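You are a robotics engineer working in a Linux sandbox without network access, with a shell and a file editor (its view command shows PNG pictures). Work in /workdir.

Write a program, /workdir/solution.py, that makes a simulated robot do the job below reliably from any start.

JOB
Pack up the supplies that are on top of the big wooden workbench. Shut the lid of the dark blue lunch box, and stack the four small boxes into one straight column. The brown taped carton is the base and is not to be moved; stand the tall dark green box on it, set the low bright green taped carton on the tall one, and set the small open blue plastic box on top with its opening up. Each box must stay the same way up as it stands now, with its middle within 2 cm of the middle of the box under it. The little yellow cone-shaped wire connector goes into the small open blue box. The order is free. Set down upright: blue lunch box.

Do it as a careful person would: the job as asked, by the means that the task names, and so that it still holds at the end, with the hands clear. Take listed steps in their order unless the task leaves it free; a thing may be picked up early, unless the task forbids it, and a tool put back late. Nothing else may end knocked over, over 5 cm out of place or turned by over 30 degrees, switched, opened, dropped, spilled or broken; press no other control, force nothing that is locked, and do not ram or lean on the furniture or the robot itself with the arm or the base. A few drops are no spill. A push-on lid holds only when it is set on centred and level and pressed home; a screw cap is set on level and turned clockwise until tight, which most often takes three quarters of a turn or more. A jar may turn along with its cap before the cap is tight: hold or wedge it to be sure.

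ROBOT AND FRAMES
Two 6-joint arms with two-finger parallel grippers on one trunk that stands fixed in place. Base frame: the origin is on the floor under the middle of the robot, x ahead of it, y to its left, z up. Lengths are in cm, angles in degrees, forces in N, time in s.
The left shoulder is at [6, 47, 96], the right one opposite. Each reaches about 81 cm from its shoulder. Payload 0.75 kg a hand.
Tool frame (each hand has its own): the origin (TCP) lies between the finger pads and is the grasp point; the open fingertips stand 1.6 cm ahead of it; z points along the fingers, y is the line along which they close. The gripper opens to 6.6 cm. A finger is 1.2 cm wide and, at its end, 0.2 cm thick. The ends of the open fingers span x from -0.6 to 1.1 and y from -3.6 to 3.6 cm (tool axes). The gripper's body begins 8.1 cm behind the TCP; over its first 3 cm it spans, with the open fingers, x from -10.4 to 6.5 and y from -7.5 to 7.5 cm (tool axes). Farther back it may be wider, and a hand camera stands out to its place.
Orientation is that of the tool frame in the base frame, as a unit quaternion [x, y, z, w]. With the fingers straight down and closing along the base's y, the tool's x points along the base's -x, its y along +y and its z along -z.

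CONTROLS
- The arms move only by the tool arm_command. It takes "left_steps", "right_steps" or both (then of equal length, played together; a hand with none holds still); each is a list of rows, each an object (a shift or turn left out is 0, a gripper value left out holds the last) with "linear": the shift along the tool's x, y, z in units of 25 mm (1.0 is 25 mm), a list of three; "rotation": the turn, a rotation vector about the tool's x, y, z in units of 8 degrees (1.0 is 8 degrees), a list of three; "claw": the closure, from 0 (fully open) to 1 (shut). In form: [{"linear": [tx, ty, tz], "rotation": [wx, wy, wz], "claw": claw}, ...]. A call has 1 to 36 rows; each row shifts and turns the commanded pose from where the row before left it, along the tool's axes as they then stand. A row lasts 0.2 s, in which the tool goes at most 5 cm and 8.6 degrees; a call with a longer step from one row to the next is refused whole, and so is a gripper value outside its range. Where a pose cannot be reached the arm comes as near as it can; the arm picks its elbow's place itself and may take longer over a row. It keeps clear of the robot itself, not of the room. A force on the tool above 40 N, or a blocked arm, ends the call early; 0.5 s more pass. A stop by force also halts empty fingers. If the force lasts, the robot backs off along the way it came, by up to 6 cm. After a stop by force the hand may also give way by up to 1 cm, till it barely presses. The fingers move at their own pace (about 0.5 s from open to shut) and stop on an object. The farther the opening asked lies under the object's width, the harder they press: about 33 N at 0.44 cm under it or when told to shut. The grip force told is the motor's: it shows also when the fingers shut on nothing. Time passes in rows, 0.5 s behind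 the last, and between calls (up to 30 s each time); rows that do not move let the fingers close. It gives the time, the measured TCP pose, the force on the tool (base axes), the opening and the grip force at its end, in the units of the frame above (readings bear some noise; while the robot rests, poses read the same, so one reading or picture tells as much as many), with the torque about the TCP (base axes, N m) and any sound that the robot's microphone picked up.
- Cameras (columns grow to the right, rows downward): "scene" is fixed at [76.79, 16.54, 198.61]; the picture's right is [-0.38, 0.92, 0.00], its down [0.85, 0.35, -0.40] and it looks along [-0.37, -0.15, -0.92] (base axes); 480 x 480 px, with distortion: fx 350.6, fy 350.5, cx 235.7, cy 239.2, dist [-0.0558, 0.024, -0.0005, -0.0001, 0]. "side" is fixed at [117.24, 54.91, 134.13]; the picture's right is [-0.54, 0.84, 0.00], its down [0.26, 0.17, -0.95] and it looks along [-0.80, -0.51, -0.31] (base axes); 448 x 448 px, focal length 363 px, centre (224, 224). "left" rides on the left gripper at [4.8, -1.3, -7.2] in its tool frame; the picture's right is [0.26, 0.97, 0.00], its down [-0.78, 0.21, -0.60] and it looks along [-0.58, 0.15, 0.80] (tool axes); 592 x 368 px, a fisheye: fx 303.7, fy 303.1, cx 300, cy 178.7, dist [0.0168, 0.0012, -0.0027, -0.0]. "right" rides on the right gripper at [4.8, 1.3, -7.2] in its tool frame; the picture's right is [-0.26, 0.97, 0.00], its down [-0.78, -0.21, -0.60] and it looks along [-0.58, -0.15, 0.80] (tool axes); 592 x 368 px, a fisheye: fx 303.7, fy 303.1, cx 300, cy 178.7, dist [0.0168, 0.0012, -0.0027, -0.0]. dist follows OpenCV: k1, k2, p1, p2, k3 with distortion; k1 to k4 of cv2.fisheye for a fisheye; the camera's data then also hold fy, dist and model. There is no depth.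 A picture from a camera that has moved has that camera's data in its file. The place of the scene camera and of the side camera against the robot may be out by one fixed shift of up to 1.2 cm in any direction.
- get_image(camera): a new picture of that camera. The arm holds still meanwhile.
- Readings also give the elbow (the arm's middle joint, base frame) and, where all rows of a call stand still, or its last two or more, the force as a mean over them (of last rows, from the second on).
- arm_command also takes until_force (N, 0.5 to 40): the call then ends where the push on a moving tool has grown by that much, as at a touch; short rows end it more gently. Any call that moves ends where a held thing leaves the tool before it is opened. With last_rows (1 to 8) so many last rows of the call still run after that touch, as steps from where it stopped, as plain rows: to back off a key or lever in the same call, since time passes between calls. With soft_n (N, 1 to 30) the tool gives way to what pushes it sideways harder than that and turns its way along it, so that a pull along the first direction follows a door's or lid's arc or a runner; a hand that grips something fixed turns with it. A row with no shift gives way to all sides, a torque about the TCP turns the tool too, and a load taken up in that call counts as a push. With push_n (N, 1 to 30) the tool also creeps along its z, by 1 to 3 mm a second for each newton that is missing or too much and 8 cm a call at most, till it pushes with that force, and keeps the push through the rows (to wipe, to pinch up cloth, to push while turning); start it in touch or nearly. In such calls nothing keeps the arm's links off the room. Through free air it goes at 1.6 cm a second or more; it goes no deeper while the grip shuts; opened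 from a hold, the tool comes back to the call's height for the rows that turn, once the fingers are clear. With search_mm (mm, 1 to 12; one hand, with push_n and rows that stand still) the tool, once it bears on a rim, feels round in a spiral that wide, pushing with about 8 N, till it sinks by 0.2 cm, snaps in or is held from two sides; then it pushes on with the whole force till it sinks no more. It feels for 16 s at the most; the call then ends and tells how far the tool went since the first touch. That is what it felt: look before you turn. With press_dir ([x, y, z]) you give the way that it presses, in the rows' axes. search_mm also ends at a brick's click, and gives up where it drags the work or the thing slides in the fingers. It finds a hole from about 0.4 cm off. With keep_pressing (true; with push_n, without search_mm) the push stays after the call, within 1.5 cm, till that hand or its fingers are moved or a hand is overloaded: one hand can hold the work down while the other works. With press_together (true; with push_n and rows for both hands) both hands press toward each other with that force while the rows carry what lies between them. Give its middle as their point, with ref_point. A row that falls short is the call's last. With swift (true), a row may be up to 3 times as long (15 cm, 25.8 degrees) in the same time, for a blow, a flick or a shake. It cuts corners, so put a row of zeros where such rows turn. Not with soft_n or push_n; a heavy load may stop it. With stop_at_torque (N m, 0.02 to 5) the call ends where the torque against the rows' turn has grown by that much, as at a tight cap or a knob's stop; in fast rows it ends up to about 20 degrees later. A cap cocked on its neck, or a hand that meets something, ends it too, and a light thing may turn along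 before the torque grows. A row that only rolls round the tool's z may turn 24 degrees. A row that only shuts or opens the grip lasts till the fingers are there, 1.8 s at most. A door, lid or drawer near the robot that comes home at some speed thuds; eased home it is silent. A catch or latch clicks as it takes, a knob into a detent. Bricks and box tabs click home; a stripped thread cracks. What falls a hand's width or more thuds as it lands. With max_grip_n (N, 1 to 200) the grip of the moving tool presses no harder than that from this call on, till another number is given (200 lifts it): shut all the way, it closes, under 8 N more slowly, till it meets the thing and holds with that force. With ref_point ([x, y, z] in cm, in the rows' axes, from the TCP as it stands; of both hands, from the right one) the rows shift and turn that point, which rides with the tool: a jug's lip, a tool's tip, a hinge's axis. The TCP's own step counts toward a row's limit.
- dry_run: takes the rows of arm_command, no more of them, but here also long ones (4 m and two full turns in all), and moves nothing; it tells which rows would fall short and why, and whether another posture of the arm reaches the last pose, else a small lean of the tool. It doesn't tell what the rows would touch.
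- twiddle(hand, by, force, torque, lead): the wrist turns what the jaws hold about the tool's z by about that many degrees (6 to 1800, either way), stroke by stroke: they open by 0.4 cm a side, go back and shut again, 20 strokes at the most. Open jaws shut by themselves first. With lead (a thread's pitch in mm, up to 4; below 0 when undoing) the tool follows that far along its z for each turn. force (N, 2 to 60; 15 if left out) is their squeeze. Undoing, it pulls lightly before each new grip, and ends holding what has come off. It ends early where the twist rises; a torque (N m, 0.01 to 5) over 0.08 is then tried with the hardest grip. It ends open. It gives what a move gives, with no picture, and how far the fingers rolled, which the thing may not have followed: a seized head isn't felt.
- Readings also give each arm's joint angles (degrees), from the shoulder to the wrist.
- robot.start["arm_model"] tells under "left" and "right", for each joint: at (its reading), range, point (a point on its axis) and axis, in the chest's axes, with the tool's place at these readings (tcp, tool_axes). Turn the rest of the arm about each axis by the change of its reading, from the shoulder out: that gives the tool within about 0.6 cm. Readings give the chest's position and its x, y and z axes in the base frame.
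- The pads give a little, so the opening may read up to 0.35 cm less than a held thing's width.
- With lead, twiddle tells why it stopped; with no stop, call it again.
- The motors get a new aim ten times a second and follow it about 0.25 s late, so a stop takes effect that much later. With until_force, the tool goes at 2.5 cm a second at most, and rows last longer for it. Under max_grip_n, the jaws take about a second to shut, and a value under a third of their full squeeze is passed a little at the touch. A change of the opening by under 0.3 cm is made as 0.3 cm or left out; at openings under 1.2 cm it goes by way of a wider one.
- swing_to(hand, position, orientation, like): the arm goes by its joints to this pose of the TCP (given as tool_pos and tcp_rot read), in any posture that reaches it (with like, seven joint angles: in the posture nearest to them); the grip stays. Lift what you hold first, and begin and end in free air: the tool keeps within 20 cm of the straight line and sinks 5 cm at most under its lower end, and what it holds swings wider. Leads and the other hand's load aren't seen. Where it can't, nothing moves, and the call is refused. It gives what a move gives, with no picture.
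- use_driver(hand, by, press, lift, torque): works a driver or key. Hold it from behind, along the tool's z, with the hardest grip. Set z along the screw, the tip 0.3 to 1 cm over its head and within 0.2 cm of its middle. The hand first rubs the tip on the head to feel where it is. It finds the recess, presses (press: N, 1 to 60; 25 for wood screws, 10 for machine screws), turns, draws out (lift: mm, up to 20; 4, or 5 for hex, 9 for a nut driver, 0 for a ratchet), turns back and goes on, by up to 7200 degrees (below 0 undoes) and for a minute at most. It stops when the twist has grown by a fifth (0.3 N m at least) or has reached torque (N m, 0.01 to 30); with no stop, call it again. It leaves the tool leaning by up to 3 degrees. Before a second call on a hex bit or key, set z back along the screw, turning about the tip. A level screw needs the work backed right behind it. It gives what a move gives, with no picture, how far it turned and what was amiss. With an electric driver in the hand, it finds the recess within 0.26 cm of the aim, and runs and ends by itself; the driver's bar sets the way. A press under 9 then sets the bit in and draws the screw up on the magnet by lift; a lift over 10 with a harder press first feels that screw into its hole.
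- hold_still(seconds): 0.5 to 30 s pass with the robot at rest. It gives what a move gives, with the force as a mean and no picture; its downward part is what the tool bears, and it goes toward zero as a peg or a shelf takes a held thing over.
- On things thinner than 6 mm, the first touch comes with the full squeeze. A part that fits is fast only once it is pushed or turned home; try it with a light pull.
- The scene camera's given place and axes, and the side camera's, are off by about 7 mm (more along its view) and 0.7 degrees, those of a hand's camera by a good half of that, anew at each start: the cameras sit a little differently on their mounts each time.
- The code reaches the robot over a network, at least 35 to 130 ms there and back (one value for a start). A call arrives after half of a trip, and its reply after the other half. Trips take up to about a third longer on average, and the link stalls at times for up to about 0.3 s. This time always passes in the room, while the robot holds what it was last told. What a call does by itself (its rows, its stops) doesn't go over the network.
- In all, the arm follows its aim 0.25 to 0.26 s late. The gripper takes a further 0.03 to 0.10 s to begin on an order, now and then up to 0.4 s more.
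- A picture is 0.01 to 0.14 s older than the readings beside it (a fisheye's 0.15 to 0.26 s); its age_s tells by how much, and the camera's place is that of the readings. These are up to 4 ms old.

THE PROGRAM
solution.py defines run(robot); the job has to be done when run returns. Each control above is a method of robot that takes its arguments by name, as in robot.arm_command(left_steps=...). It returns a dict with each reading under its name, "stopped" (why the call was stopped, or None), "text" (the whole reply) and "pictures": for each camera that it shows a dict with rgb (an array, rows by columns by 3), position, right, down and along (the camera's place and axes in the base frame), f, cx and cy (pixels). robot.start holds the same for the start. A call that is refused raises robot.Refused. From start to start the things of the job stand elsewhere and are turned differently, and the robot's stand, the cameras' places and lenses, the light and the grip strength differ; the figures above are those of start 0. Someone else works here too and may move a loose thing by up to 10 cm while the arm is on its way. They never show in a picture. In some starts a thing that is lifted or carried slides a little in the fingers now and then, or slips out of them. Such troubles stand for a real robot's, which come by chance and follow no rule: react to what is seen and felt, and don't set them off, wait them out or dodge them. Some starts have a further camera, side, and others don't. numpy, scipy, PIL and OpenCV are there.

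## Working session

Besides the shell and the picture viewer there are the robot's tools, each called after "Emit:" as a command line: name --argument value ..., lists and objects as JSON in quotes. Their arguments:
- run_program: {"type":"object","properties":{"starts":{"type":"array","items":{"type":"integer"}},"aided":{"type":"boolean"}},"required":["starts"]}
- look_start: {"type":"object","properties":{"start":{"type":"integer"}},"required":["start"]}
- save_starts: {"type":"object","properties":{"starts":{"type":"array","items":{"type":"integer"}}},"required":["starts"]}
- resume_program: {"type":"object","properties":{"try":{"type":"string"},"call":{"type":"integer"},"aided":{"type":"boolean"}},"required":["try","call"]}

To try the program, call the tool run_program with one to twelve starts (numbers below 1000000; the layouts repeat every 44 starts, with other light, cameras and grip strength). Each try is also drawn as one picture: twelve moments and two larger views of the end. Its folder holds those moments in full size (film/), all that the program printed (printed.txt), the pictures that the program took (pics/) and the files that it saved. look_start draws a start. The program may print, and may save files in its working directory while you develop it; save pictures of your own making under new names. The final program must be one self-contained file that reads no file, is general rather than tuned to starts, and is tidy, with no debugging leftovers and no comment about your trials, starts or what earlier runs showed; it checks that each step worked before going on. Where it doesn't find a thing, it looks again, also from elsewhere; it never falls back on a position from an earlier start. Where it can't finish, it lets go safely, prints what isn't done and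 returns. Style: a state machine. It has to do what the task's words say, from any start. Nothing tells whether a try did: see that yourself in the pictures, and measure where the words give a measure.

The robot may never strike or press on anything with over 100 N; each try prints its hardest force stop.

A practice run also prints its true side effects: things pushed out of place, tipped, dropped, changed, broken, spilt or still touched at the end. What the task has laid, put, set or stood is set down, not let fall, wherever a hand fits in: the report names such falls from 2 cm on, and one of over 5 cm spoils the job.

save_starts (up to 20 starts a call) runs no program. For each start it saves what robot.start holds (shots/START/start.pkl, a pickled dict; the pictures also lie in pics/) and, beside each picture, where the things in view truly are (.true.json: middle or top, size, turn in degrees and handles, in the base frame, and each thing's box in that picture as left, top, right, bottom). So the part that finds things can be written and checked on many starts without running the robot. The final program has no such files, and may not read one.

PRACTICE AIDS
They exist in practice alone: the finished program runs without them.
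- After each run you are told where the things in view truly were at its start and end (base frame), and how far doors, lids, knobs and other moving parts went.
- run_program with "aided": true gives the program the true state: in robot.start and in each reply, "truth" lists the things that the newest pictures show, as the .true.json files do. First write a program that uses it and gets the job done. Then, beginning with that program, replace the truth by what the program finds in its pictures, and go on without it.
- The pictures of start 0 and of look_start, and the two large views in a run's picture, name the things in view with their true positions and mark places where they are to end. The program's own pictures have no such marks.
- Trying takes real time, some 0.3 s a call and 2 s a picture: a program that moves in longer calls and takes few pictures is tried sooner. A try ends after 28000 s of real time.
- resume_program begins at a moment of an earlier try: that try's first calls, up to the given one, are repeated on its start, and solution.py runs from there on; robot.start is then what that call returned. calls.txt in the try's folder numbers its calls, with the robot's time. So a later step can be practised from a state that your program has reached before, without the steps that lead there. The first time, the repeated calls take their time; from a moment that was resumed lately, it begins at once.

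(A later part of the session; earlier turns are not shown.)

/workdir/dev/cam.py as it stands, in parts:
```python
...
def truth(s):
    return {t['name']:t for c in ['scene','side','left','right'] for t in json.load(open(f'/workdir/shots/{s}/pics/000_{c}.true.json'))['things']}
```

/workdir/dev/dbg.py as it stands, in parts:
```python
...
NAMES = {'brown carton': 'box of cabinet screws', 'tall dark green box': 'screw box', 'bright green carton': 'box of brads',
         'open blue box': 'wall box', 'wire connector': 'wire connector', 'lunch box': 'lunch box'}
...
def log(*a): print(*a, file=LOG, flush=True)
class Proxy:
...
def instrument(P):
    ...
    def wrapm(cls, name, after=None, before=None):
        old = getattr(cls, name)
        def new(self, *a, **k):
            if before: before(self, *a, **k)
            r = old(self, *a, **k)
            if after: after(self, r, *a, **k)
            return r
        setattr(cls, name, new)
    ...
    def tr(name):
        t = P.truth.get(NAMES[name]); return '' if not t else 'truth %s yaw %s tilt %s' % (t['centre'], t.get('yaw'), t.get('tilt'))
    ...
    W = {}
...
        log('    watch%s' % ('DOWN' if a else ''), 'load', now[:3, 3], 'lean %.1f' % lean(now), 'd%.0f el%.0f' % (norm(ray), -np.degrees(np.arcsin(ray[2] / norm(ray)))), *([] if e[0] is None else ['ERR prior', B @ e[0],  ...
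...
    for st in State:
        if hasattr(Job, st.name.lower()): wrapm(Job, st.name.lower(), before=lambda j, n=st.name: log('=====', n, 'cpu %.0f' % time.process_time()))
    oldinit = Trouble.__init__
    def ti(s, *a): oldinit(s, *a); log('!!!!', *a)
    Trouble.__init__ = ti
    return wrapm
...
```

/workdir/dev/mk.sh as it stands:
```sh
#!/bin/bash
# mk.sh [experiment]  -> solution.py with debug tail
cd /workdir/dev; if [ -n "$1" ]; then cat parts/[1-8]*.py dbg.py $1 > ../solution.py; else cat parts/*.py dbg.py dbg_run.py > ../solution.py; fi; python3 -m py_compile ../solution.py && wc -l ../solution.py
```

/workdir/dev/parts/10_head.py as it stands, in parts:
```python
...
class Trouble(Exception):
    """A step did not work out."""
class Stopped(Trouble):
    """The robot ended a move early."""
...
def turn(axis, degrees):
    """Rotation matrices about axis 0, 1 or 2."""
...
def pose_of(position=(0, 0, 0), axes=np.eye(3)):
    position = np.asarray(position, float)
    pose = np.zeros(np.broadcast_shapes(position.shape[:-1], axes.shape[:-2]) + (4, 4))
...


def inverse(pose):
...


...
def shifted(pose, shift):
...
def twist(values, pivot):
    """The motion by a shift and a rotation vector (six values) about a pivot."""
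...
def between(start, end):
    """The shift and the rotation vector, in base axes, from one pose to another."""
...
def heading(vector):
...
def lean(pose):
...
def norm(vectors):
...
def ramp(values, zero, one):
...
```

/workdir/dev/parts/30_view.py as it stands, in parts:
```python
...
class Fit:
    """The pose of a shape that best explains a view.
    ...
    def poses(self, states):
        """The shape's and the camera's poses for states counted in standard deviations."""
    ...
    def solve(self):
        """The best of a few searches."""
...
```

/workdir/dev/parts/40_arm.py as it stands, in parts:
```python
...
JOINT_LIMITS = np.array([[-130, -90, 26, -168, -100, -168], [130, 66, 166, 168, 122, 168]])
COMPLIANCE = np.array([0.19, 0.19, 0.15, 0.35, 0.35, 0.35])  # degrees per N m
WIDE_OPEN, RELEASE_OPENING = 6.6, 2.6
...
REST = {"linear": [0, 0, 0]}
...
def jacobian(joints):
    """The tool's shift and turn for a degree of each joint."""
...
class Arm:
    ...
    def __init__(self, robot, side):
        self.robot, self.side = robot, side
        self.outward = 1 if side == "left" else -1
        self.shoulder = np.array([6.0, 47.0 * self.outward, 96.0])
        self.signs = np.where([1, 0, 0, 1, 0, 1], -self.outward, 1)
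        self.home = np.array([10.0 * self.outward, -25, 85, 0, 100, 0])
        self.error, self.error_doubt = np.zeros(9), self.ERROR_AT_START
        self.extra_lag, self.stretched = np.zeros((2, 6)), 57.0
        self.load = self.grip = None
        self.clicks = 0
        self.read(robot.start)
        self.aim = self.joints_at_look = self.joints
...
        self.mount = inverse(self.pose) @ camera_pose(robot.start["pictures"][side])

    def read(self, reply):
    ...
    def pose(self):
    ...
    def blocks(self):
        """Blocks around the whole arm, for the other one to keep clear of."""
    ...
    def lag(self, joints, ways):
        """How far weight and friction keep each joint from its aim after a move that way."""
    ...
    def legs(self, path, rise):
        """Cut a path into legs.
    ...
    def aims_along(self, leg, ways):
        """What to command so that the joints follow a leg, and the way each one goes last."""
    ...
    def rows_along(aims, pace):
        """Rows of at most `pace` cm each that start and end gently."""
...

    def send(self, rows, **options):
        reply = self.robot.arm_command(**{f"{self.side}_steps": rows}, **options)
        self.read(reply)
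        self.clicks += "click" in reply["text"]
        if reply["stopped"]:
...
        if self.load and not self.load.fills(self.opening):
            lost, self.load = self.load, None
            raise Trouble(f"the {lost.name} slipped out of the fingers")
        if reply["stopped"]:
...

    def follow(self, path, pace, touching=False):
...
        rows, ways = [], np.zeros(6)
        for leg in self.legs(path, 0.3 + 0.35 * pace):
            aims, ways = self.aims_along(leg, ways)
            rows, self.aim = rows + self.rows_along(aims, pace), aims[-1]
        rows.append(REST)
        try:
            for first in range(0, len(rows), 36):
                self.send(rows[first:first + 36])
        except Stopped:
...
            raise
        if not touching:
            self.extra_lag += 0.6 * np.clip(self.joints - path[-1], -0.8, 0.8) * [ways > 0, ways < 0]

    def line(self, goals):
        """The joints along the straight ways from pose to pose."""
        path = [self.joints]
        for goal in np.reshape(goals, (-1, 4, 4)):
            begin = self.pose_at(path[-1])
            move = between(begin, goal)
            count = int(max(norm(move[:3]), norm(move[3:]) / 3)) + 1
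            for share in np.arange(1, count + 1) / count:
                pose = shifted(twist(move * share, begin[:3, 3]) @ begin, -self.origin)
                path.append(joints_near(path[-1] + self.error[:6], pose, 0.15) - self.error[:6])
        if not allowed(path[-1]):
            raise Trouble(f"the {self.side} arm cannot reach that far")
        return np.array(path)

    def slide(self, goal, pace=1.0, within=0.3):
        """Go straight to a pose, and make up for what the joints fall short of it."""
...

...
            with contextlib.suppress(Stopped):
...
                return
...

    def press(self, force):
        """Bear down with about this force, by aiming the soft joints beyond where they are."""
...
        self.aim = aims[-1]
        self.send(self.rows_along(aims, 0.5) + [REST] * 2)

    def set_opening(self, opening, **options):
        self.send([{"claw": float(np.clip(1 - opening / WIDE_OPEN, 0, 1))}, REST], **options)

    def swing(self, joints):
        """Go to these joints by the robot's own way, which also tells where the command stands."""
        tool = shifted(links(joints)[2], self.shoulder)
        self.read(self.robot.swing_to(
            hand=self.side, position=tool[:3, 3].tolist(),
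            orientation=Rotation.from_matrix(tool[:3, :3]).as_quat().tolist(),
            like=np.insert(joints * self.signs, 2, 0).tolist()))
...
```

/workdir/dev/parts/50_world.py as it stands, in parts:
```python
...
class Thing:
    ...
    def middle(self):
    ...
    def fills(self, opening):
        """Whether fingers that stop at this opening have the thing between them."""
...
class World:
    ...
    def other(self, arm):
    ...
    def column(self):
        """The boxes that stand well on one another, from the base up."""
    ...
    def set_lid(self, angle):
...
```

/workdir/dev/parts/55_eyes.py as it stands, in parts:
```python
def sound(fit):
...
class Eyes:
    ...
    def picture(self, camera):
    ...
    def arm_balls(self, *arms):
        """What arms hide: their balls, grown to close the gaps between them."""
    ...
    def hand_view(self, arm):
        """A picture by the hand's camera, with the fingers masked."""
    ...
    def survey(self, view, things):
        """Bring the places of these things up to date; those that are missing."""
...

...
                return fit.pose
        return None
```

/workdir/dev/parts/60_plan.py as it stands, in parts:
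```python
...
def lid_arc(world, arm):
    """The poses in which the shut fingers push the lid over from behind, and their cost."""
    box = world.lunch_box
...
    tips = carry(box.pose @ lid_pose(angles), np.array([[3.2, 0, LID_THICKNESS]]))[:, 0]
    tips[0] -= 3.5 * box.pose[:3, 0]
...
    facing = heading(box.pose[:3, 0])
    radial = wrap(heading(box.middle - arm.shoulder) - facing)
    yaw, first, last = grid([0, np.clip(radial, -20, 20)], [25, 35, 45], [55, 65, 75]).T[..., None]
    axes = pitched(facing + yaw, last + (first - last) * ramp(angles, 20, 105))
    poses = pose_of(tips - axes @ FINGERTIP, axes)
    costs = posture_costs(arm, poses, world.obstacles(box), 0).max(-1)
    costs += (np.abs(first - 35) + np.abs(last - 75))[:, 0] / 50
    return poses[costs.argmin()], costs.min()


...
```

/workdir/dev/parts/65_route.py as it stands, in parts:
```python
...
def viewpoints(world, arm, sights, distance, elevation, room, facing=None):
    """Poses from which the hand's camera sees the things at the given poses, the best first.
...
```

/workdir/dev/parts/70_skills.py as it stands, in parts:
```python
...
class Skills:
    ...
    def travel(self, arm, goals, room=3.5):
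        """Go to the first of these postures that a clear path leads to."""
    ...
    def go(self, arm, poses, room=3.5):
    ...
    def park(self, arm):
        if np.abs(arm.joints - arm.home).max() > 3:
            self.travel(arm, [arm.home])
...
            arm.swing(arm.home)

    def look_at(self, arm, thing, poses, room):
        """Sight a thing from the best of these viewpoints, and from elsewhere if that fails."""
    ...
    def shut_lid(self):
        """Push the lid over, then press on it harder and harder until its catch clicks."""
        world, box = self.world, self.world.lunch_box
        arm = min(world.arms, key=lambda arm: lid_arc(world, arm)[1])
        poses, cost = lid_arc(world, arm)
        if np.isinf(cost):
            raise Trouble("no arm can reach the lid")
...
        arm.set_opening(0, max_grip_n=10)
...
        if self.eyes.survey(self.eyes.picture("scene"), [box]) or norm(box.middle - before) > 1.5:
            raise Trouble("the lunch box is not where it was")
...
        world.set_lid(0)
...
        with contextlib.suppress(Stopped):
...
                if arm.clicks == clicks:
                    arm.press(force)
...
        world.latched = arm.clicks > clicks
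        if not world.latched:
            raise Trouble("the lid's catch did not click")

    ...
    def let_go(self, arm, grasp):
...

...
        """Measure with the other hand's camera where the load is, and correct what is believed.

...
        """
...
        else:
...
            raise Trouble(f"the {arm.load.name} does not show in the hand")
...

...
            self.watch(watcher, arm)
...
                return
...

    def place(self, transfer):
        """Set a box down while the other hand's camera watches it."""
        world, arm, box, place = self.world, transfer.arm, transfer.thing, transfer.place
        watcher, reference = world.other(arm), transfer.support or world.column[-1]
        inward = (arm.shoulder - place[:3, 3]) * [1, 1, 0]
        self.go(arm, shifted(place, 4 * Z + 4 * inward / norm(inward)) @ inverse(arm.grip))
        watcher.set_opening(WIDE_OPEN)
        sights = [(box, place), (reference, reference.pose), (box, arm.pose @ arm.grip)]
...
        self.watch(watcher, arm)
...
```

```bash
cd /workdir/dev; python3 - <<'E'
p='parts/40_arm.py'; s=open(p).read()
s=s.replace("np.array([0.37, 0.37, 0.3, 0.7, 0.7, 0.7])","np.array([0.19, 0.19, 0.15, 0.35, 0.35, 0.35])")
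a=s.index('    def send(self'); b=s.index('    def line(self')
s=s[:a]+'''    def send(self, rows, **options):
        reply = self.robot.arm_command(**{f"{self.side}_steps": rows}, **options)
        self.read(reply)
        self.clicks += "click" in reply["text"]
        if reply["stopped"]:
            self.aim, self.aim_known = self.joints, False
        if self.load and not self.load.fills(self.opening):
            lost, self.load = self.load, None
            raise Trouble(f"the {lost.name} slipped out of the fingers")
        if reply["stopped"]:
            raise Stopped(f"the {self.side} arm was {reply['stopped']}")

    def follow(self, path, pace, touching=False):
        """Go along a path of joints, and learn from where they come to rest."""
        rows, ways = [], np.zeros(6)
        for leg in self.legs(path, 0.3 + 0.35 * pace):
            aims, ways = self.aims_along(leg, ways)
            rows, self.aim = rows + self.rows_along(aims, pace), aims[-1]
        rows.append(REST)
        try:
            for first in range(0, len(rows), 36):
                self.send(rows[first:first + 36])
        except Stopped:
            if self.joints[2] < 66:
                self.stretched = max(self.stretched, self.joints[2] + 6)
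            raise
        if not touching:
            self.extra_lag += 0.6 * np.clip(self.joints - path[-1], -0.8, 0.8) * [ways > 0, ways < 0]

'''+s[b:]
a=s.index('    def press(self'); b=s.index('    def set_opening')
s=s[:a]+'''    def touch_down(self, goal, farthest=2.0):
        """Sink to a pose and on below it, until something holds the hand up."""
        for depth in np.arange(0.4, farthest + 0.3, 0.4):
            with contextlib.suppress(Stopped):
                self.follow(self.line(shifted(goal, -depth * Z)), 0.6, touching=True)
            if self.pose[2, 3] > goal[2, 3] - depth + 0.45:
                return
        raise Trouble(f"the {self.side} hand meets nothing under it")

    def press(self, force):
        """Bear down with about this force, by aiming the soft joints beyond where they are."""
        give = COMPLIANCE * np.degrees(-force / 100) * jacobian(self.joints)[2]
        aims = np.array([self.aim, self.joints + give - self.lag(self.joints, np.clip(4 * give, -1, 1))])
        self.aim = aims[-1]
        self.send(self.rows_along(aims, 0.5) + [REST] * 2)

'''+s[b:]
s=s.replace('''        self.aim = joints

''','''        self.aim, self.aim_known, self.extra_lag = joints, True, np.zeros((2, 6))

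''')
s=s.replace("        self.aim = self.joints_at_look = self.joints\n","        self.aim = self.joints_at_look = self.joints\n        self.aim_known = False\n")
open(p,'w').write(s)

p='parts/60_plan.py'; s=open(p).read()
s=s.replace("angles = np.r_[105, np.arange(105, 4, -5)]","angles = np.r_[105, np.arange(105, 19, -5), 5]")
s=s.replace("    tips[0] -= 3.5 * box.pose[:3, 0]\n","    tips[0] -= 3.5 * box.pose[:3, 0]\n    tips[-2, :2] = tips[-1, :2]\n")
s=s.replace("last + (first - last) * angles / 105)","last + (first - last) * ramp(angles, 20, 105))")
open(p,'w').write(s)

p='parts/70_skills.py'; s=open(p).read()
s=s.replace('''            self.travel(arm, [arm.home])
''','''            self.travel(arm, [arm.home])
        if not arm.aim_known:
            arm.swing(arm.home)
''')
a=s.index('        above, before, clicks'); b=s.index('        world.latched = arm')
s=s[:a]+'''        poses = poses if world.lid_angle else poses[[-2, -2, -1]]
        before, clicks = box.middle, arm.clicks
        arm.set_opening(0, max_grip_n=10)
        self.go(arm, poses[0])
        if self.eyes.survey(self.eyes.picture("scene"), [box]) or norm(box.middle - before) > 1.5:
            raise Trouble("the lunch box is not where it was")
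        arm.follow(arm.line(poses[1:-1]), 1.2, touching=True)
        world.set_lid(0)
        arm.touch_down(shifted(poses[-1], Z), 3.5)
        with contextlib.suppress(Stopped):
            for force in range(4, 27, 3):
                if arm.clicks == clicks:
                    arm.press(force)
        arm.slide(poses[-2], within=1.5)
'''+s[b:]
a=s.index('    def watch(self')
s=s[:a]+'''    def watch(self, watcher, arm, height=None):
        """Measure with the other hand's camera where the load is, and correct what is believed.

        One picture tells little about distance, unless the load is known to stand at a height.
        """
        view, believed = self.eyes.hand_view(watcher), arm.pose @ arm.grip
        if height is None:
            seen = self.eyes.measure(view, arm.load, believed, [0.8, 0.8, 0.8, 3, 3, 3], [1.5, 1.5, 1.5, 12, 12, 12])
        else:
            seen = self.eyes.measure(view, arm.load, shifted(believed, (height - believed[2, 3]) * Z),
                                     [0.7, 0.7, 0.03, 1.5, 1.5, 3])
        if seen is None:
            raise Trouble(f"the {arm.load.name} does not show in the hand")
        ray = believed[:3, 3] - view.pose[:3, 3]
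        along = np.outer(ray, ray) / (ray @ ray)
        miss = between(believed, seen)
        if height is None and norm(miss[:3]) < 2.2 and norm(miss[3:]) < 8:
            miss = np.r_[miss[:3] - 0.65 * along @ miss[:3], 0.35 * miss[3:] + 0.65 * along @ miss[3:]]
        arm.error[6:] += miss[:3]
        arm.grip = inverse(arm.pose) @ twist(miss, believed[:3, 3]) @ believed

    def hover(self, watcher, arm, place):
        """Bring the load level over its place."""
        for attempt in range(5):
            arm.slide(shifted(place, 1.6 * Z) @ inverse(arm.grip), pace=0.8, within=0.25)
            self.watch(watcher, arm)
            load = arm.pose @ arm.grip
            if norm(load[:2, 3] - place[:2, 3]) < 0.4 + 0.1 * attempt and lean(load) < 2.5 + 0.5 * attempt:
                return
        raise Trouble(f"the {arm.load.name} does not come over its place")

    def place(self, transfer):
        """Set a box down while the other hand's camera watches it."""
        world, arm, box, place = self.world, transfer.arm, transfer.thing, transfer.place
        watcher, reference = world.other(arm), transfer.support or world.column[-1]
        inward = (arm.shoulder - place[:3, 3]) * [1, 1, 0]
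        self.go(arm, shifted(place, 4 * Z + 4 * inward / norm(inward)) @ inverse(arm.grip))
        watcher.set_opening(WIDE_OPEN)
        sights = [(box, place), (reference, reference.pose), (box, arm.pose @ arm.grip)]
        self.look_at(watcher, reference, viewpoints(world, watcher, sights, 28, 35, 4), 3)
        self.watch(watcher, arm)
        for tolerance in (0.7, 0.9, np.inf):
            self.hover(watcher, arm, place)
            arm.touch_down(place @ inverse(arm.grip))
            self.watch(watcher, arm, place[2, 3])
            if not transfer.support or norm((arm.pose @ arm.grip - place)[:2, 3]) < tolerance:
                break
            arm.slide(shifted(arm.pose, 1.5 * Z), pace=0.8, within=1)
        self.let_go(arm, transfer.grasp)
        box.pose = pose_of(np.r_[box.middle[:2], place[2, 3]], turn(2, heading(box.pose[:3, 0])))
        seen = self.eyes.measure(self.eyes.hand_view(watcher), box, box.pose, [0.6, 0.6, 0, 0, 0, 4])
        if seen is None:
            raise Trouble(f"the {box.name} does not stand where it was set")
        box.pose = seen


'''
open(p,'w').write(s)

p='parts/55_eyes.py'; s=open(p).read()
a=s.index('    def measure(self')
s=s[:a]+'''    def measure(self, view, box, guess, *doubts):
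        """A box's pose by a hand's camera whose place is known, trying each doubt; or None."""
        balls = self.arm_balls(*[arm for arm in self.world.arms if arm.side != view.camera])
        for doubt in doubts:
            fit = Fit(view, box.shape, guess, doubt, blocks=self.world.blocks(box), balls=balls).solve()
            if sound(fit):
                return fit.pose
        return None


'''
open(p,'w').write(s)

p='dbg.py'; s=open(p).read()
a=s.index("    wrapm(Skills, 'watch'"); b=s.index("    for st in State")
s=s[:a]+'''    W = {}
    def relerr(sk, arm, pose):
        ref = sk.world.column[-1]; a, b = P.truth.get(NAMES[arm.load.name]), P.truth.get(NAMES[ref.name])
        return None if not a or not b else (pose[:3, 3] - ref.middle) - (np.array(a['centre']) - b['centre'])
    def w_before(s, w, arm, *a): W['prior'] = arm.pose @ arm.grip
    def w_after(s, r, w, arm, *a):
        now = arm.pose @ arm.grip; ray = now[:3, 3] - (w.pose @ w.mount)[:3, 3]; e = [relerr(s, arm, p) for p in (W['prior'], W['seen'], now)]; h = ray * [1, 1, 0] / norm(ray[:2]); B = np.array([h, np.cross(Z, h), Z])
        log('    watch%s' % ('DOWN' if a else ''), 'load', now[:3, 3], 'lean %.1f' % lean(now), 'd%.0f el%.0f' % (norm(ray), -np.degrees(np.arcsin(ray[2] / norm(ray)))), *([] if e[0] is None else ['ERR prior', B @ e[0], 'seen', B @ e[1], 'fused', B @ e[2]]), tr(arm.load.name))
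    wrapm(Eyes, 'measure', lambda e, r, *a: W.update(seen=r)); wrapm(Skills, 'watch', w_after, w_before)
'''+s[b:]
open(p,'w').write(s)
E
cat > lg.sh <<'E'
#!/bin/bash
# compact log of a run
grep "==\|!!!\|watch\|FAIL\|click\|max_grip\|Error\|stopped" /workdir/runs/$1/log.txt | grep -v "PLAN\|SURVEY\|== place\|===== PICK\|^  #.*stopped in" | cut -c1-${2:-200}
E
chmod +x lg.sh; ./mk.sh
```

```text
1828 ../solution.py
```

Emit:
run_program --starts '[7,0]' --aided true

```text
start 7: the program ran to its end; ended at 360 s after 147 calls; force stops 0; side effects: none; picture: runs/015_start7/film.png
truly, at the start (base frame, cm): lunch box lid middle [42.8, -39.0, 101.0], turned to 105.0 degrees (shut 0.0, open 105.0); screw box middle [62.2, -20.8, 97.5], turned 0.0 degrees; box of cabinet screws middle [59.4, -1.7, 93.0], turned -163.0 degrees; box of brads middle [48.4, 15.1, 92.0], turned 0.0 degrees; wall box middle [59.1, 39.7, 93.5], turned 0.0 degrees; wire connector middle [59.3, 18.3, 91.2], turned -75.0 degrees
truly, at the end (base frame, cm): lunch box lid middle [54.4, -39.0, 96.7], turned to -0.0 degrees (shut 0.0, open 105.0); screw box middle [59.2, -1.8, 103.5], turned 18.0 degrees; box of cabinet screws middle [59.4, -1.7, 93.0], turned -163.0 degrees; box of brads middle [59.5, -1.5, 113.0], turned -41.0 degrees; wall box middle [59.1, 39.6, 93.5], turned 0.0 degrees; wire connector middle [60.6, 39.2, 91.6], turned -123.0 degrees; wire connector middle [82.0, 2.1, 97.3], turned -90.0 degrees; junction box middle [82.0, -0.5, 93.1], turned -90.0 degrees; drywall patch middle [82.0, 17.0, 90.6], turned -85.0 degrees; sleeved splice middle [97.0, 15.0, 90.4], turned -82.0 degrees; drilled drawer front middle [81.0, -22.0, 90.9], turned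 -90.0 degrees; lunch box middle [54.1, -39.0, 92.2], turned 90.0 degrees; voltage pen power button middle [106.7, 6.9, 92.0], slid to -0.0 (shut 0.0, open 0.3); voltage pen middle [107.2, 3.7, 90.9], turned -80.0 degrees; bar pull middle [94.4, -23.1, 90.5], turned -90.0 degrees
truly, parts that move: lunch box lid turns from 0 (shut) to 105 (open) degrees: 105 at the start, -0 to 105 on the way, -0 at the end; hanging cleat second screw slides from 0 (shut) to 18 (open) mm: 0 at the start, 0 to 0 on the way, 0 at the end; heat gun switch turns from 0 (shut) to 50 (open) degrees: -0 at the start, -0 to -0 on the way, -0 at the end; hanging cleat first screw slides from 0 (shut) to 18 (open) mm: 0 at the start, 0 to 0 on the way, 0 at the end; voltage pen power button slides from 0 (shut) to 3 (open) mm: -0 at the start, -0 to -0 on the way, -0 at the end
PICK: something holds up the left arm
PICK: the open blue box is not where it was
PICK: the open blue box is not where it was

start 0: the program ran to its end; ended at 414 s after 149 calls; force stops 1, the hardest at 40 N; side effects: brads is still touched; picture: runs/015_start0/film.png
truly, at the start (base frame, cm): lunch box lid middle [42.8, -39.0, 101.0], turned to 105.0 degrees (shut 0.0, open 105.0); screw box middle [49.0, -18.6, 97.5], turned 0.0 degrees; box of cabinet screws middle [64.9, -6.8, 93.0], turned -127.0 degrees; box of brads middle [66.4, 12.7, 92.0], turned 0.0 degrees; wall box middle [60.7, 43.8, 93.5], turned 0.0 degrees; wire connector middle [62.1, 24.6, 91.2], turned 125.0 degrees; lunch box middle [54.0, -39.0, 92.1], turned 90.0 degrees
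truly, at the end (base frame, cm): lunch box lid middle [54.2, -39.0, 96.7], turned to -0.0 degrees (shut 0.0, open 105.0); screw box middle [64.7, -6.7, 103.5], turned 53.0 degrees; box of cabinet screws middle [64.9, -6.8, 93.0], turned -127.0 degrees; box of brads middle [64.4, -6.8, 114.2], turned -142.0 degrees; wall box middle [60.7, 43.8, 93.5], turned 0.0 degrees; wire connector middle [62.1, 43.5, 91.6], turned 90.0 degrees; wire connector middle [82.0, 2.1, 97.3], turned -90.0 degrees; junction box middle [82.0, -0.5, 93.1], turned -90.0 degrees; drilled drawer front middle [81.0, -22.0, 90.9], turned -90.0 degrees; lunch box middle [53.9, -39.0, 92.2], turned 90.0 degrees; drywall patch middle [82.0, 17.0, 90.6], turned -85.0 degrees; bar pull middle [94.4, -23.1, 90.5], turned -90.0 degrees
truly, parts that move: lunch box lid turns from 0 (shut) to 105 (open) degrees: 105 at the start, -0 to 105 on the way, -0 at the end; heat gun switch turns from 0 (shut) to 50 (open) degrees: -0 at the start, -0 to -0 on the way, -0 at the end
PLACE: the bright green carton does not show in the hand
```

```bash
cd /workdir/dev; for d in $(ls ../runs | tail -2); do echo "#### $d"; ./lg.sh $d; done
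```

```text
#### 015_start0
===== START cpu 0
===== ALIGN cpu 3
===== LID cpu 4
  #12 t26 r 2 [ 30.88 -51.39 122.27] q [-10 -25  85   0 100  -1] F [ 2 -2 -8] w 0.07 0.0 {'max_grip_n': 10}  
  #24 t58 r 5 [ 56.51 -38.5   99.1 ] q [11 22 74 -5 70 10] F [11  2 20] w 0.07 0.0   ['heard: click']
== left wire connector pitch 70 [-0.03 -0.01  0.85] gate 5.0 None None
  #37 t83 l 2 [61.76 24.16 91.98] q [ 20  39  60   7  60 -28] F [-2  1  4] w 1.31 9.6 {'max_grip_n': 10}  
===== STOW cpu 7
== right tall dark green box pitch 12 [-0.   0.   3.5] gate 8.0 (array([ 64.26,  -5.66, 103.5 ]), 53) brown carton
  #65 t149 r 2 [ 49.62 -18.85 100.98] q [  49   14  114 -108   50  126] F [-6 -8  1] w 5.83 22.2 {'max_grip_n': 25}  
===== PLACE cpu 12
    watch load [ 60.57  -7.67 107.09] lean 2.5 d26 el10 ERR prior [-0.03 -0.12  0.39] seen [0.16 0.02 0.17] fused [0.02 0.02 0.19] truth [61.2, -8.8, 106.9] yaw 54.0 tilt 3
    watch load [ 64.34  -5.65 105.38] lean 0.8 d28 el13 ERR prior [0.08 0.09 0.26] seen [0.05 0.13 0.81] fused [0.15 0.13 0.78] truth [64.8, -6.8, 104.6] yaw 53.0 tilt 1
    watchDOWN load [ 64.59  -5.72 103.5 ] lean 1.1 d28 el16 ERR prior [0.14 0.24 0.64] seen [0.47 0.27 0.  ] fused [0.47 0.27 0.  ] truth [64.7, -6.8, 103.5] yaw 53.0 tilt 0
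== left bright green carton pitch 32 [-0.   0.   0.9] gate 7.3 (array([46.77,  3.  , 92.  ]), -90) None
  #99 t260 l 2 [65.55 10.97 93.36] q [ 40  48  59 -62  36  75] F [-16  13   3] w 4.9 19.1 {'max_grip_n': 20}  
===== PLACE cpu 24
    watch load [47.    5.78 94.52] lean 3.8 d31 el44 ERR prior [0.23 1.24 0.15] seen [ 0.65 -0.39 -0.89] fused [ 0.21 -0.43 -0.48] truth [46.4, 5.3, 95.0] yaw -86.0 tilt 4
    watch load [46.8   3.4  93.42] lean 0.2 d30 el48 ERR prior [ 0.12 -0.5  -0.32] seen [ 0.66 -0.46 -0.69] fused [ 0.39 -0.46 -0.38] truth [46.1, 2.8, 93.8] yaw -91.0 tilt 2
    watch load [46.78  3.24 93.44] lean 0.2 d30 el49 ERR prior [ 0.41 -0.45 -0.51] seen [ 0.71 -0.47 -0.75] fused [ 0.55 -0.47 -0.56] truth [46.0, 2.5, 94.0] yaw -91.0 tilt 2
    watchDOWN load [46.65  2.75 91.99] lean 1.0 d31 el51 ERR prior [ 0.48 -0.48 -0.57] seen [ 0.23 -0.48 -0.01] fused [ 0.23 -0.48 -0.01] truth [46.0, 2.3, 92.0] yaw -91.0 tilt 0
== right bright green carton pitch 28 [-3.6  0.   0.9] gate 4.9 (array([ 64.82,  -6.26, 113.  ]), 38) tall dark green box
  #132 t336 r 2 [46.12 -1.14 93.1 ] q [  35   37   82   76   48 -107] F [-6 -5  4] w 4.91 17.7 {'max_grip_n': 20}  
===== PLACE cpu 30
    watch load [ 62.15  -8.78 114.12] lean 1.6 d29 el-2 ERR prior [-0.75  0.09  2.28] seen [0.02 0.14 0.12] fused [0.02 0.14 0.12] truth [61.9, -9.3, 114.0] yaw -142.0 tilt 1
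    watch load [ 64.72  -6.08 115.06] lean 0.1 d29 el-3 ERR prior [ 0.07  0.07 -0.  ] seen [-0.22  0.2   0.25] fused [-0.04  0.2   0.26] truth [64.5, -6.7, 114.8] yaw -142.0 tilt 1
!!!! the right arm was stopped in row 26 (right hand): the force on the tool passed its limit at 40 N (the readings are from after the stop); the commanded pose is now the measured one
!!!! the bright green carton does not show in the hand
===== RECOVER cpu 33
#### 015_start7
===== START cpu 0
===== ALIGN cpu 3
===== LID cpu 4
  #12 t27 r 2 [ 30.9  -51.31 121.77] q [-10 -25  86   0 100   0] F [5 1 4] w 0.02 0.0 {'max_grip_n': 10}  
  #18 t49 r 5 [ 58.   -38.96  99.48] q [ 8 22 74  1 67 10] F [ 7  1 10] w 0.02 0.1   ['heard: click']
== left wire connector pitch 70 [-0.03  0.01  0.85] gate 5.0 None None
  #34 t81 l 2 [59.07 17.98 92.13] q [30 38 62 -4 57 10] F [-5  2  3] w 1.36 9.0 {'max_grip_n': 10}  
===== STOW cpu 7
== right tall dark green box pitch 12 [-0.   0.   3.5] gate 8.0 (array([ 60.28,  -1.73, 103.5 ]), 17) brown carton
  #60 t135 r 2 [ 61.93 -21.69 100.28] q [  34   26   95 -111   34  128] F [-11  -5   2] w 5.87 22.6 {'max_grip_n': 25}  
===== PLACE cpu 13
    watch load [ 56.89  -4.72 107.71] lean 0.8 d27 el7 ERR prior [-0.13  0.48 -0.17] seen [0.08 0.02 0.09] fused [-0.03  0.02  0.11] truth [56.0, -4.7, 107.6] yaw 18.0 tilt 1
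    watch load [ 60.27  -1.89 104.9 ] lean 0.7 d28 el13 ERR prior [-0.04  0.1   0.03] seen [ 0.14  0.09 -0.14] fused [ 0.    0.09 -0.1 ] truth [59.3, -1.9, 105.0] yaw 18.0 tilt 1
    watchDOWN load [ 59.94  -1.6  103.49] lean 1.2 d28 el16 ERR prior [ 0.02  0.17 -0.08] seen [-0.29  0.05 -0.01] fused [-0.29  0.05 -0.01] truth [59.2, -1.8, 103.5] yaw 18.0 tilt 0
== left bright green carton pitch 28 [-3.6  0.   0.9] gate 4.9 (array([ 59.99,  -1.57, 113.  ]), -42) tall dark green box
  #88 t197 l 2 [43.92 15.06 92.01] q [ 57  19 113 -86  46 120] F [-8 13  3] w 4.92 17.6 {'max_grip_n': 20}  
===== PLACE cpu 20
    watch load [ 56.91   1.87 116.28] lean 1.0 d27 el0 ERR prior [-0.41 -0.39  0.1 ] seen [-0.17  0.05 -0.02] fused [-0.32  0.05 -0.02] truth [56.4, 1.8, 116.3] yaw -41.0 tilt 1
    watch load [ 60.02  -1.7  114.22] lean 0.6 d27 el5 ERR prior [-0.23 -0.03  0.07] seen [-0.35 -0.12  0.03] fused [-0.27 -0.12  0.02] truth [59.4, -1.7, 114.2] yaw -41.0 tilt 1
    watchDOWN load [ 60.03  -1.61 112.99] lean 1.0 d27 el7 ERR prior [-0.24 -0.16 -0.08] seen [-0.41 -0.16 -0.01] fused [-0.41 -0.16 -0.01] truth [59.5, -1.5, 112.9] yaw -41.0 tilt 0
== left open blue box pitch 12 [-3.85  0.    2.  ] gate 4.6 (array([ 60.58,  -1.06, 118.5 ]), -42) bright green carton
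!!!! something holds up the left arm
===== RECOVER cpu 26
== left open blue box pitch 12 [-3.85  0.    2.  ] gate 4.6 (array([ 60.58,  -1.06, 118.5 ]), -42) bright green carton
    sight left open blue box FAIL err [-1.1   0.41 -0.06  1.96  2.92 -2.77  1.5   0.35  0.23] rel [-6.47 -2.   13.14] truth [59.1, 39.6, 93.5] yaw 0.0 tilt 0
    sight left open blue box FAIL err [-1.1   0.41 -0.06  1.96  2.92 -2.77  1.5   0.35  0.23] rel [-6.45 -2.19 13.2 ] truth [59.1, 39.6, 93.5] yaw 0.0 tilt 0
!!!! the open blue box is not where it was
===== RECOVER cpu 27
== left open blue box pitch 12 [-3.85  0.    2.  ] gate 4.6 (array([ 60.58,  -1.06, 118.5 ]), -42) bright green carton
    sight left open blue box FAIL err [-1.1   0.41 -0.06  1.96  2.92 -2.77  1.5   0.35  0.23] rel [ 10.83 -22.95  11.94] truth [59.1, 39.6, 93.5] yaw 0.0 tilt 0
    sight left open blue box FAIL err [-1.1   0.41 -0.06  1.96  2.92 -2.77  1.5   0.35  0.23] rel [ 12.89 -34.03  23.03] truth [59.1, 39.6, 93.5] yaw 0.0 tilt 0
!!!! the open blue box is not where it was
```

```bash
cd /workdir/dev; wc -l parts/*.py; cat mk.sh lg.sh; cat parts/10_head.py parts/15_paint.py parts/20_shapes.py
```

```text
  115 parts/10_head.py
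   14 parts/15_paint.py
  146 parts/20_shapes.py
  279 parts/30_view.py
  300 parts/40_arm.py
   93 parts/50_world.py
  137 parts/55_eyes.py
  284 parts/60_plan.py
  108 parts/65_route.py
  172 parts/70_skills.py
   93 parts/80_job.py
 1741 total
#!/bin/bash
# mk.sh [experiment]  -> solution.py with debug tail
cd /workdir/dev; if [ -n "$1" ]; then cat parts/[1-8]*.py dbg.py $1 > ../solution.py; else cat parts/*.py dbg.py dbg_run.py > ../solution.py; fi; python3 -m py_compile ../solution.py && wc -l ../solution.py
#!/bin/bash
# compact log of a run
grep "==\|!!!\|watch\|FAIL\|click\|max_grip\|Error\|stopped" /workdir/runs/$1/log.txt | grep -v "PLAN\|SURVEY\|== place\|===== PICK\|^  #.*stopped in" | cut -c1-${2:-200}
"""Shut the lunch box, put the wire connector into the open box and stack the four boxes.

The scene camera gives the layout. A hand's own camera lines its fingers up with what it grips,
and the other hand's camera watches each box on to the column. Boxes that the stacking arm
cannot reach are passed to it by way of the bench.

Lengths are in cm, angles in degrees, forces in N. A pose is a 4 x 4 matrix in the base frame.
"""
import contextlib
import copy
import itertools
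from dataclasses import dataclass
from enum import Enum, IntEnum, auto

import cv2
import numpy as np
from scipy.linalg import block_diag
from scipy.spatial.transform import Rotation

BENCH = 90.0
WORK_AREA = ((40.0, 82.0), (-64.0, 66.0))
CLUTTER_X = 77.0
X, Y, Z = np.eye(3)
RANDOM = np.random.default_rng(0)


class Trouble(Exception):
    """A step did not work out."""


class Stopped(Trouble):
    """The robot ended a move early."""


# ---------------------------------------------------------------------------------- geometry

def turn(axis, degrees):
    """Rotation matrices about axis 0, 1 or 2."""
    angle = np.radians(np.asarray(degrees, float))
    i, j = (axis + 1) % 3, (axis + 2) % 3
    matrix = np.zeros(angle.shape + (3, 3))
    matrix[..., axis, axis] = 1
    matrix[..., i, i] = matrix[..., j, j] = np.cos(angle)
    matrix[..., j, i], matrix[..., i, j] = np.sin(angle), -np.sin(angle)
    return matrix


def pose_of(position=(0, 0, 0), axes=np.eye(3)):
    position = np.asarray(position, float)
    pose = np.zeros(np.broadcast_shapes(position.shape[:-1], axes.shape[:-2]) + (4, 4))
    pose[..., :3, :3], pose[..., :3, 3], pose[..., 3, 3] = axes, position, 1
    return pose


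def inverse(pose):
    axes = np.swapaxes(pose[..., :3, :3], -1, -2)
    return pose_of(-(axes @ pose[..., :3, 3:])[..., 0], axes)


def carry(pose, points):
    """Points given in a pose's frame, in the frame around it."""
    return points @ np.swapaxes(pose[..., :3, :3], -1, -2) + pose[..., None, :3, 3]


def shifted(pose, shift):
    return pose_of(shift) @ pose


def twist(values, pivot):
    """The motion by a shift and a rotation vector (six values) about a pivot."""
    axes = Rotation.from_rotvec(values[..., 3:].reshape(-1, 3), degrees=True).as_matrix()
    axes = axes.reshape(values.shape[:-1] + (3, 3))
    return pose_of(values[..., :3] + pivot - axes @ pivot, axes)


def between(start, end):
    """The shift and the rotation vector, in base axes, from one pose to another."""
    turned = Rotation.from_matrix(end[:3, :3] @ start[:3, :3].T).as_rotvec(degrees=True)
    return np.r_[end[:3, 3] - start[:3, 3], turned]


def wrap(angle, period=360):
    return (angle + period / 2) % period - period / 2


def heading(vector):
    return np.degrees(np.arctan2(vector[..., 1], vector[..., 0]))


def lean(pose):
    return np.degrees(np.arccos(np.clip(pose[..., 2, 2], -1, 1)))


def norm(vectors):
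    return np.sqrt((np.asarray(vectors) ** 2).sum(-1))


def grid(*ranges):
    return np.stack(np.meshgrid(*ranges, indexing="ij"), -1).reshape(-1, len(ranges))


def cells(length, spacing):
    """The middles of equal cells that fill a length centred on zero."""
    count = max(1, round(length / spacing))
    return (np.arange(count) + 0.5) * length / count - length / 2


def resampled(rows, places, new_places):
    return np.transpose([np.interp(new_places, places, column) for column in rows.T])


def ramp(values, zero, one):
    return np.clip((values - zero) / (one - zero), 0, 1)


class Paint(IntEnum):
    BLUE = 0
    NAVY = 1
    GREEN = 2
    DARK = 3
    YELLOW = 4
    BROWN = 5
    TAPE = 6
    GREEN_SIDE = 7
    BROWN_SIDE = 8
    DARK_SIDE = 9
    FINGER = 10


# ------------------------------------------------------------------------------------ shapes

@dataclass
class Edge:
    """A straight edge, where two faces meet or where two paints meet on one face."""
    middle: np.ndarray
    half: np.ndarray
    faces: tuple
    paint: Paint
    inward: np.ndarray
    radius: float = 0.0
    crease_shift: np.ndarray = 0.0


class Shape:
    """What a camera sees of a thing: small coloured patches of its surface, and its edges."""

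    def __init__(self, size):
        self.size = np.array(size, float)
        self.points, self.normals = np.zeros((0, 3)), np.zeros((0, 3))
        self.areas, self.paints = np.zeros(0), np.zeros(0, int)
        self.edges = []

    def add_patches(self, points, normals, area, paints):
        count = len(points)
        self.points = np.r_[self.points, points]
        self.normals = np.r_[self.normals, np.broadcast_to(normals, (count, 3))]
        self.areas = np.r_[self.areas, np.broadcast_to(area, count)]
        self.paints = np.r_[self.paints, np.broadcast_to(paints, count)]

    def add_block(self, size, paint_at, spacing, pose=np.eye(4)):
        """The six faces of a block; paint_at(points, normal) tells their colours."""
        size = np.array(size, float)
        for axis, side in itertools.product(range(3), (-1, 1)):
            ranges = [cells(length, spacing) for length in size]
            ranges[axis] = [side * size[axis] / 2]
            points, normal = grid(*ranges), side * np.eye(3)[axis]
            self.add_patches(carry(pose, points), pose[:3, :3] @ normal,
                             size.prod() / size[axis] / len(points), paint_at(points, normal))

    def add_prism(self, ring, height, paint, spacing, pose, taper=1.0):
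        """A solid on a convex ring of floor points; its top is the ring shrunk to `taper`."""
        low, high = carry(pose, ring), carry(pose, ring * taper + Z * height)
        axis, foot, head = pose[:3, 2], low.mean(0), high.mean(0)
        sides = np.cross(np.roll(low, -1, 0) - low, high - low)
        normals = sides / norm(sides)[:, None]
        for i, j in zip(range(-1, len(ring) - 1), range(len(ring))):
            length = norm(low[j] - low[i])
            for near, far, normal in (((low[i], low[j]), (high[i], high[j]), normals[i]),
                                      ((low[i], low[j]), (foot, foot), -axis),
                                      ((high[i], high[j]), (head, head), axis)):
                depth = norm(np.cross(far[0] - near[0], near[1] - near[0])) / norm(near[1] - near[0])
                u, v = grid(cells(1, spacing / length) + 0.5, cells(1, spacing / depth) + 0.5).T[..., None]
                points = (1 - v) * (near[0] + u * (near[1] - near[0])) + v * (far[0] + u * (far[1] - far[0]))
                widths = (1 - v[:, 0]) * norm(near[1] - near[0]) + v[:, 0] * norm(far[1] - far[0])
                self.add_patches(points, normal, widths * depth / len(points), paint)
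            for a, b, other, radius in ((low[i], low[j], -axis, 0), (high[i], high[j], axis, 0),
                                        (low[j], high[j], normals[j], 1e-6)):
                self.edges.append(Edge((a + b) / 2, (b - a) / 2, (normals[i], other), paint,
                                       -normals[i] - other, radius))

    def add_outline(self, paint, corner=0.0, wall=0.0):
        """The twelve edges; upright ones may be rounded, and an open top has walls."""
        for axis, a, b in itertools.product(range(3), (-1, 1), (-1, 1)):
            along, first, second = np.roll(np.eye(3), -axis, 0) * [[1], [a], [b]]
            outward = first + second
            self.edges.append(Edge(outward * self.size / 2, along * (self.size / 2 - corner),
                                   (first, second), paint, -outward, corner * (axis == 2),
                                   -wall * (outward - Z) * (outward[2] > 0)))


def plain_box(size, paint, side_paint, corner, wall=0.0):
    shape = Shape(size)
    shape.add_block(size, lambda points, normal: paint if normal[2] else side_paint, 0.7)
    shape.add_outline(side_paint, corner, wall)
    return shape


def taped_carton(size, paint, labelled, tape_width, tape_drop):
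    """Tape runs along the top and down both ends; either long side may bear the label."""
    length, _, height = size

    def paint_at(points, normal):
        taped = (np.abs(points[:, 1]) < tape_width / 2) & (points[:, 2] > height / 2 - tape_drop)
        return np.where(taped, Paint.TAPE, labelled if normal[1] else paint)

    shape = Shape(size)
    shape.add_block(size, paint_at, 0.55)
    shape.add_outline(paint)
    for side in (-1, 1):
        across = side * Y * tape_width / 2
        shape.edges.append(Edge(across + Z * height / 2, X * length / 2, (Z,), paint, side * Y))
        for end in (-X, X):
            middle = end * length / 2 + across + Z * (height - tape_drop) / 2
            shape.edges.append(Edge(middle, Z * tape_drop / 2, (end,), paint, side * Y))
        middle = side * X * length / 2 + Z * (height / 2 - tape_drop)
        shape.edges.append(Edge(middle, Y * tape_width / 2, (side * X,), paint, -Z))
    return shape


def rounded(length, width, radius, steps):
    """The ring of floor points of a rectangle with round corners, anticlockwise."""
    return np.array([turn(2, 90 * corner + angle) @ X * radius
                     + np.sign(turn(2, 90 * corner + 45) @ X) * [length / 2 - radius, width / 2 - radius, 0]
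                     for corner in range(4) for angle in cells(90, 90 / steps) + 45])


def winged_cone():
    shape = Shape((2.4, 1.5, 2.4))
    shape.add_prism(rounded(1.5, 1.5, 0.75, 3), 2.4, Paint.YELLOW, 0.2, pose_of(-1.2 * Z), 0.55)
    for side in (-1, 1):
        shape.add_block((0.52, 0.2, 1.0), lambda points, normal: Paint.YELLOW, 0.2,
                        pose_of((side * 0.94, 0, -0.45)))
    return shape


def fingertips(opening):
    """The outline of the fingers' ends as the hand's own camera sees it, in the tool frame."""
    shape = Shape((2.6, opening, 2.8))
    for side in (-1, 1):
        corners = (np.array([(1.39, 1.31, -1.2), (0.81, 0.16, 1.6), (0.81, 0, 1.6), (-0.17, 0, 1.6),
                             (-1.18, 0.28, -1.2)]) + Y * opening / 2) * [1, side, 1]
        shape.add_patches(corners.mean(0)[None], X - Z, 1.0, Paint.FINGER)
        for a, b in corners[[(0, 1), (2, 3), (3, 4)], :]:
            shape.edges.append(Edge((a + b) / 2, (b - a) / 2, (X - Z,), Paint.FINGER,
                                    corners.mean(0) - (a + b) / 2))
    return shape


LUNCH_BOX_SIZE = np.array([13.9, 21.1, 4.3])
LID_THICKNESS = 2.4
HINGE = np.array([-7.1, 0.0, 2.25])


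def lid_pose(angle):
    """The lid's frame in the lunch box's: its origin is the middle of the lid's underside."""
    return pose_of(HINGE, turn(1, -angle)) @ pose_of(-HINGE * X)


def lunch_box(angle):
    shape = Shape(LUNCH_BOX_SIZE)
    ring = rounded(*LUNCH_BOX_SIZE[:2], 2.2, 2)
    shape.add_prism(ring, LUNCH_BOX_SIZE[2], Paint.NAVY, 1.2, pose_of(LUNCH_BOX_SIZE * Z / 2, turn(0, 180)), 0.9)
    shape.add_prism(ring, LID_THICKNESS, Paint.NAVY, 1.2, lid_pose(angle), 0.92)
    return shape
```

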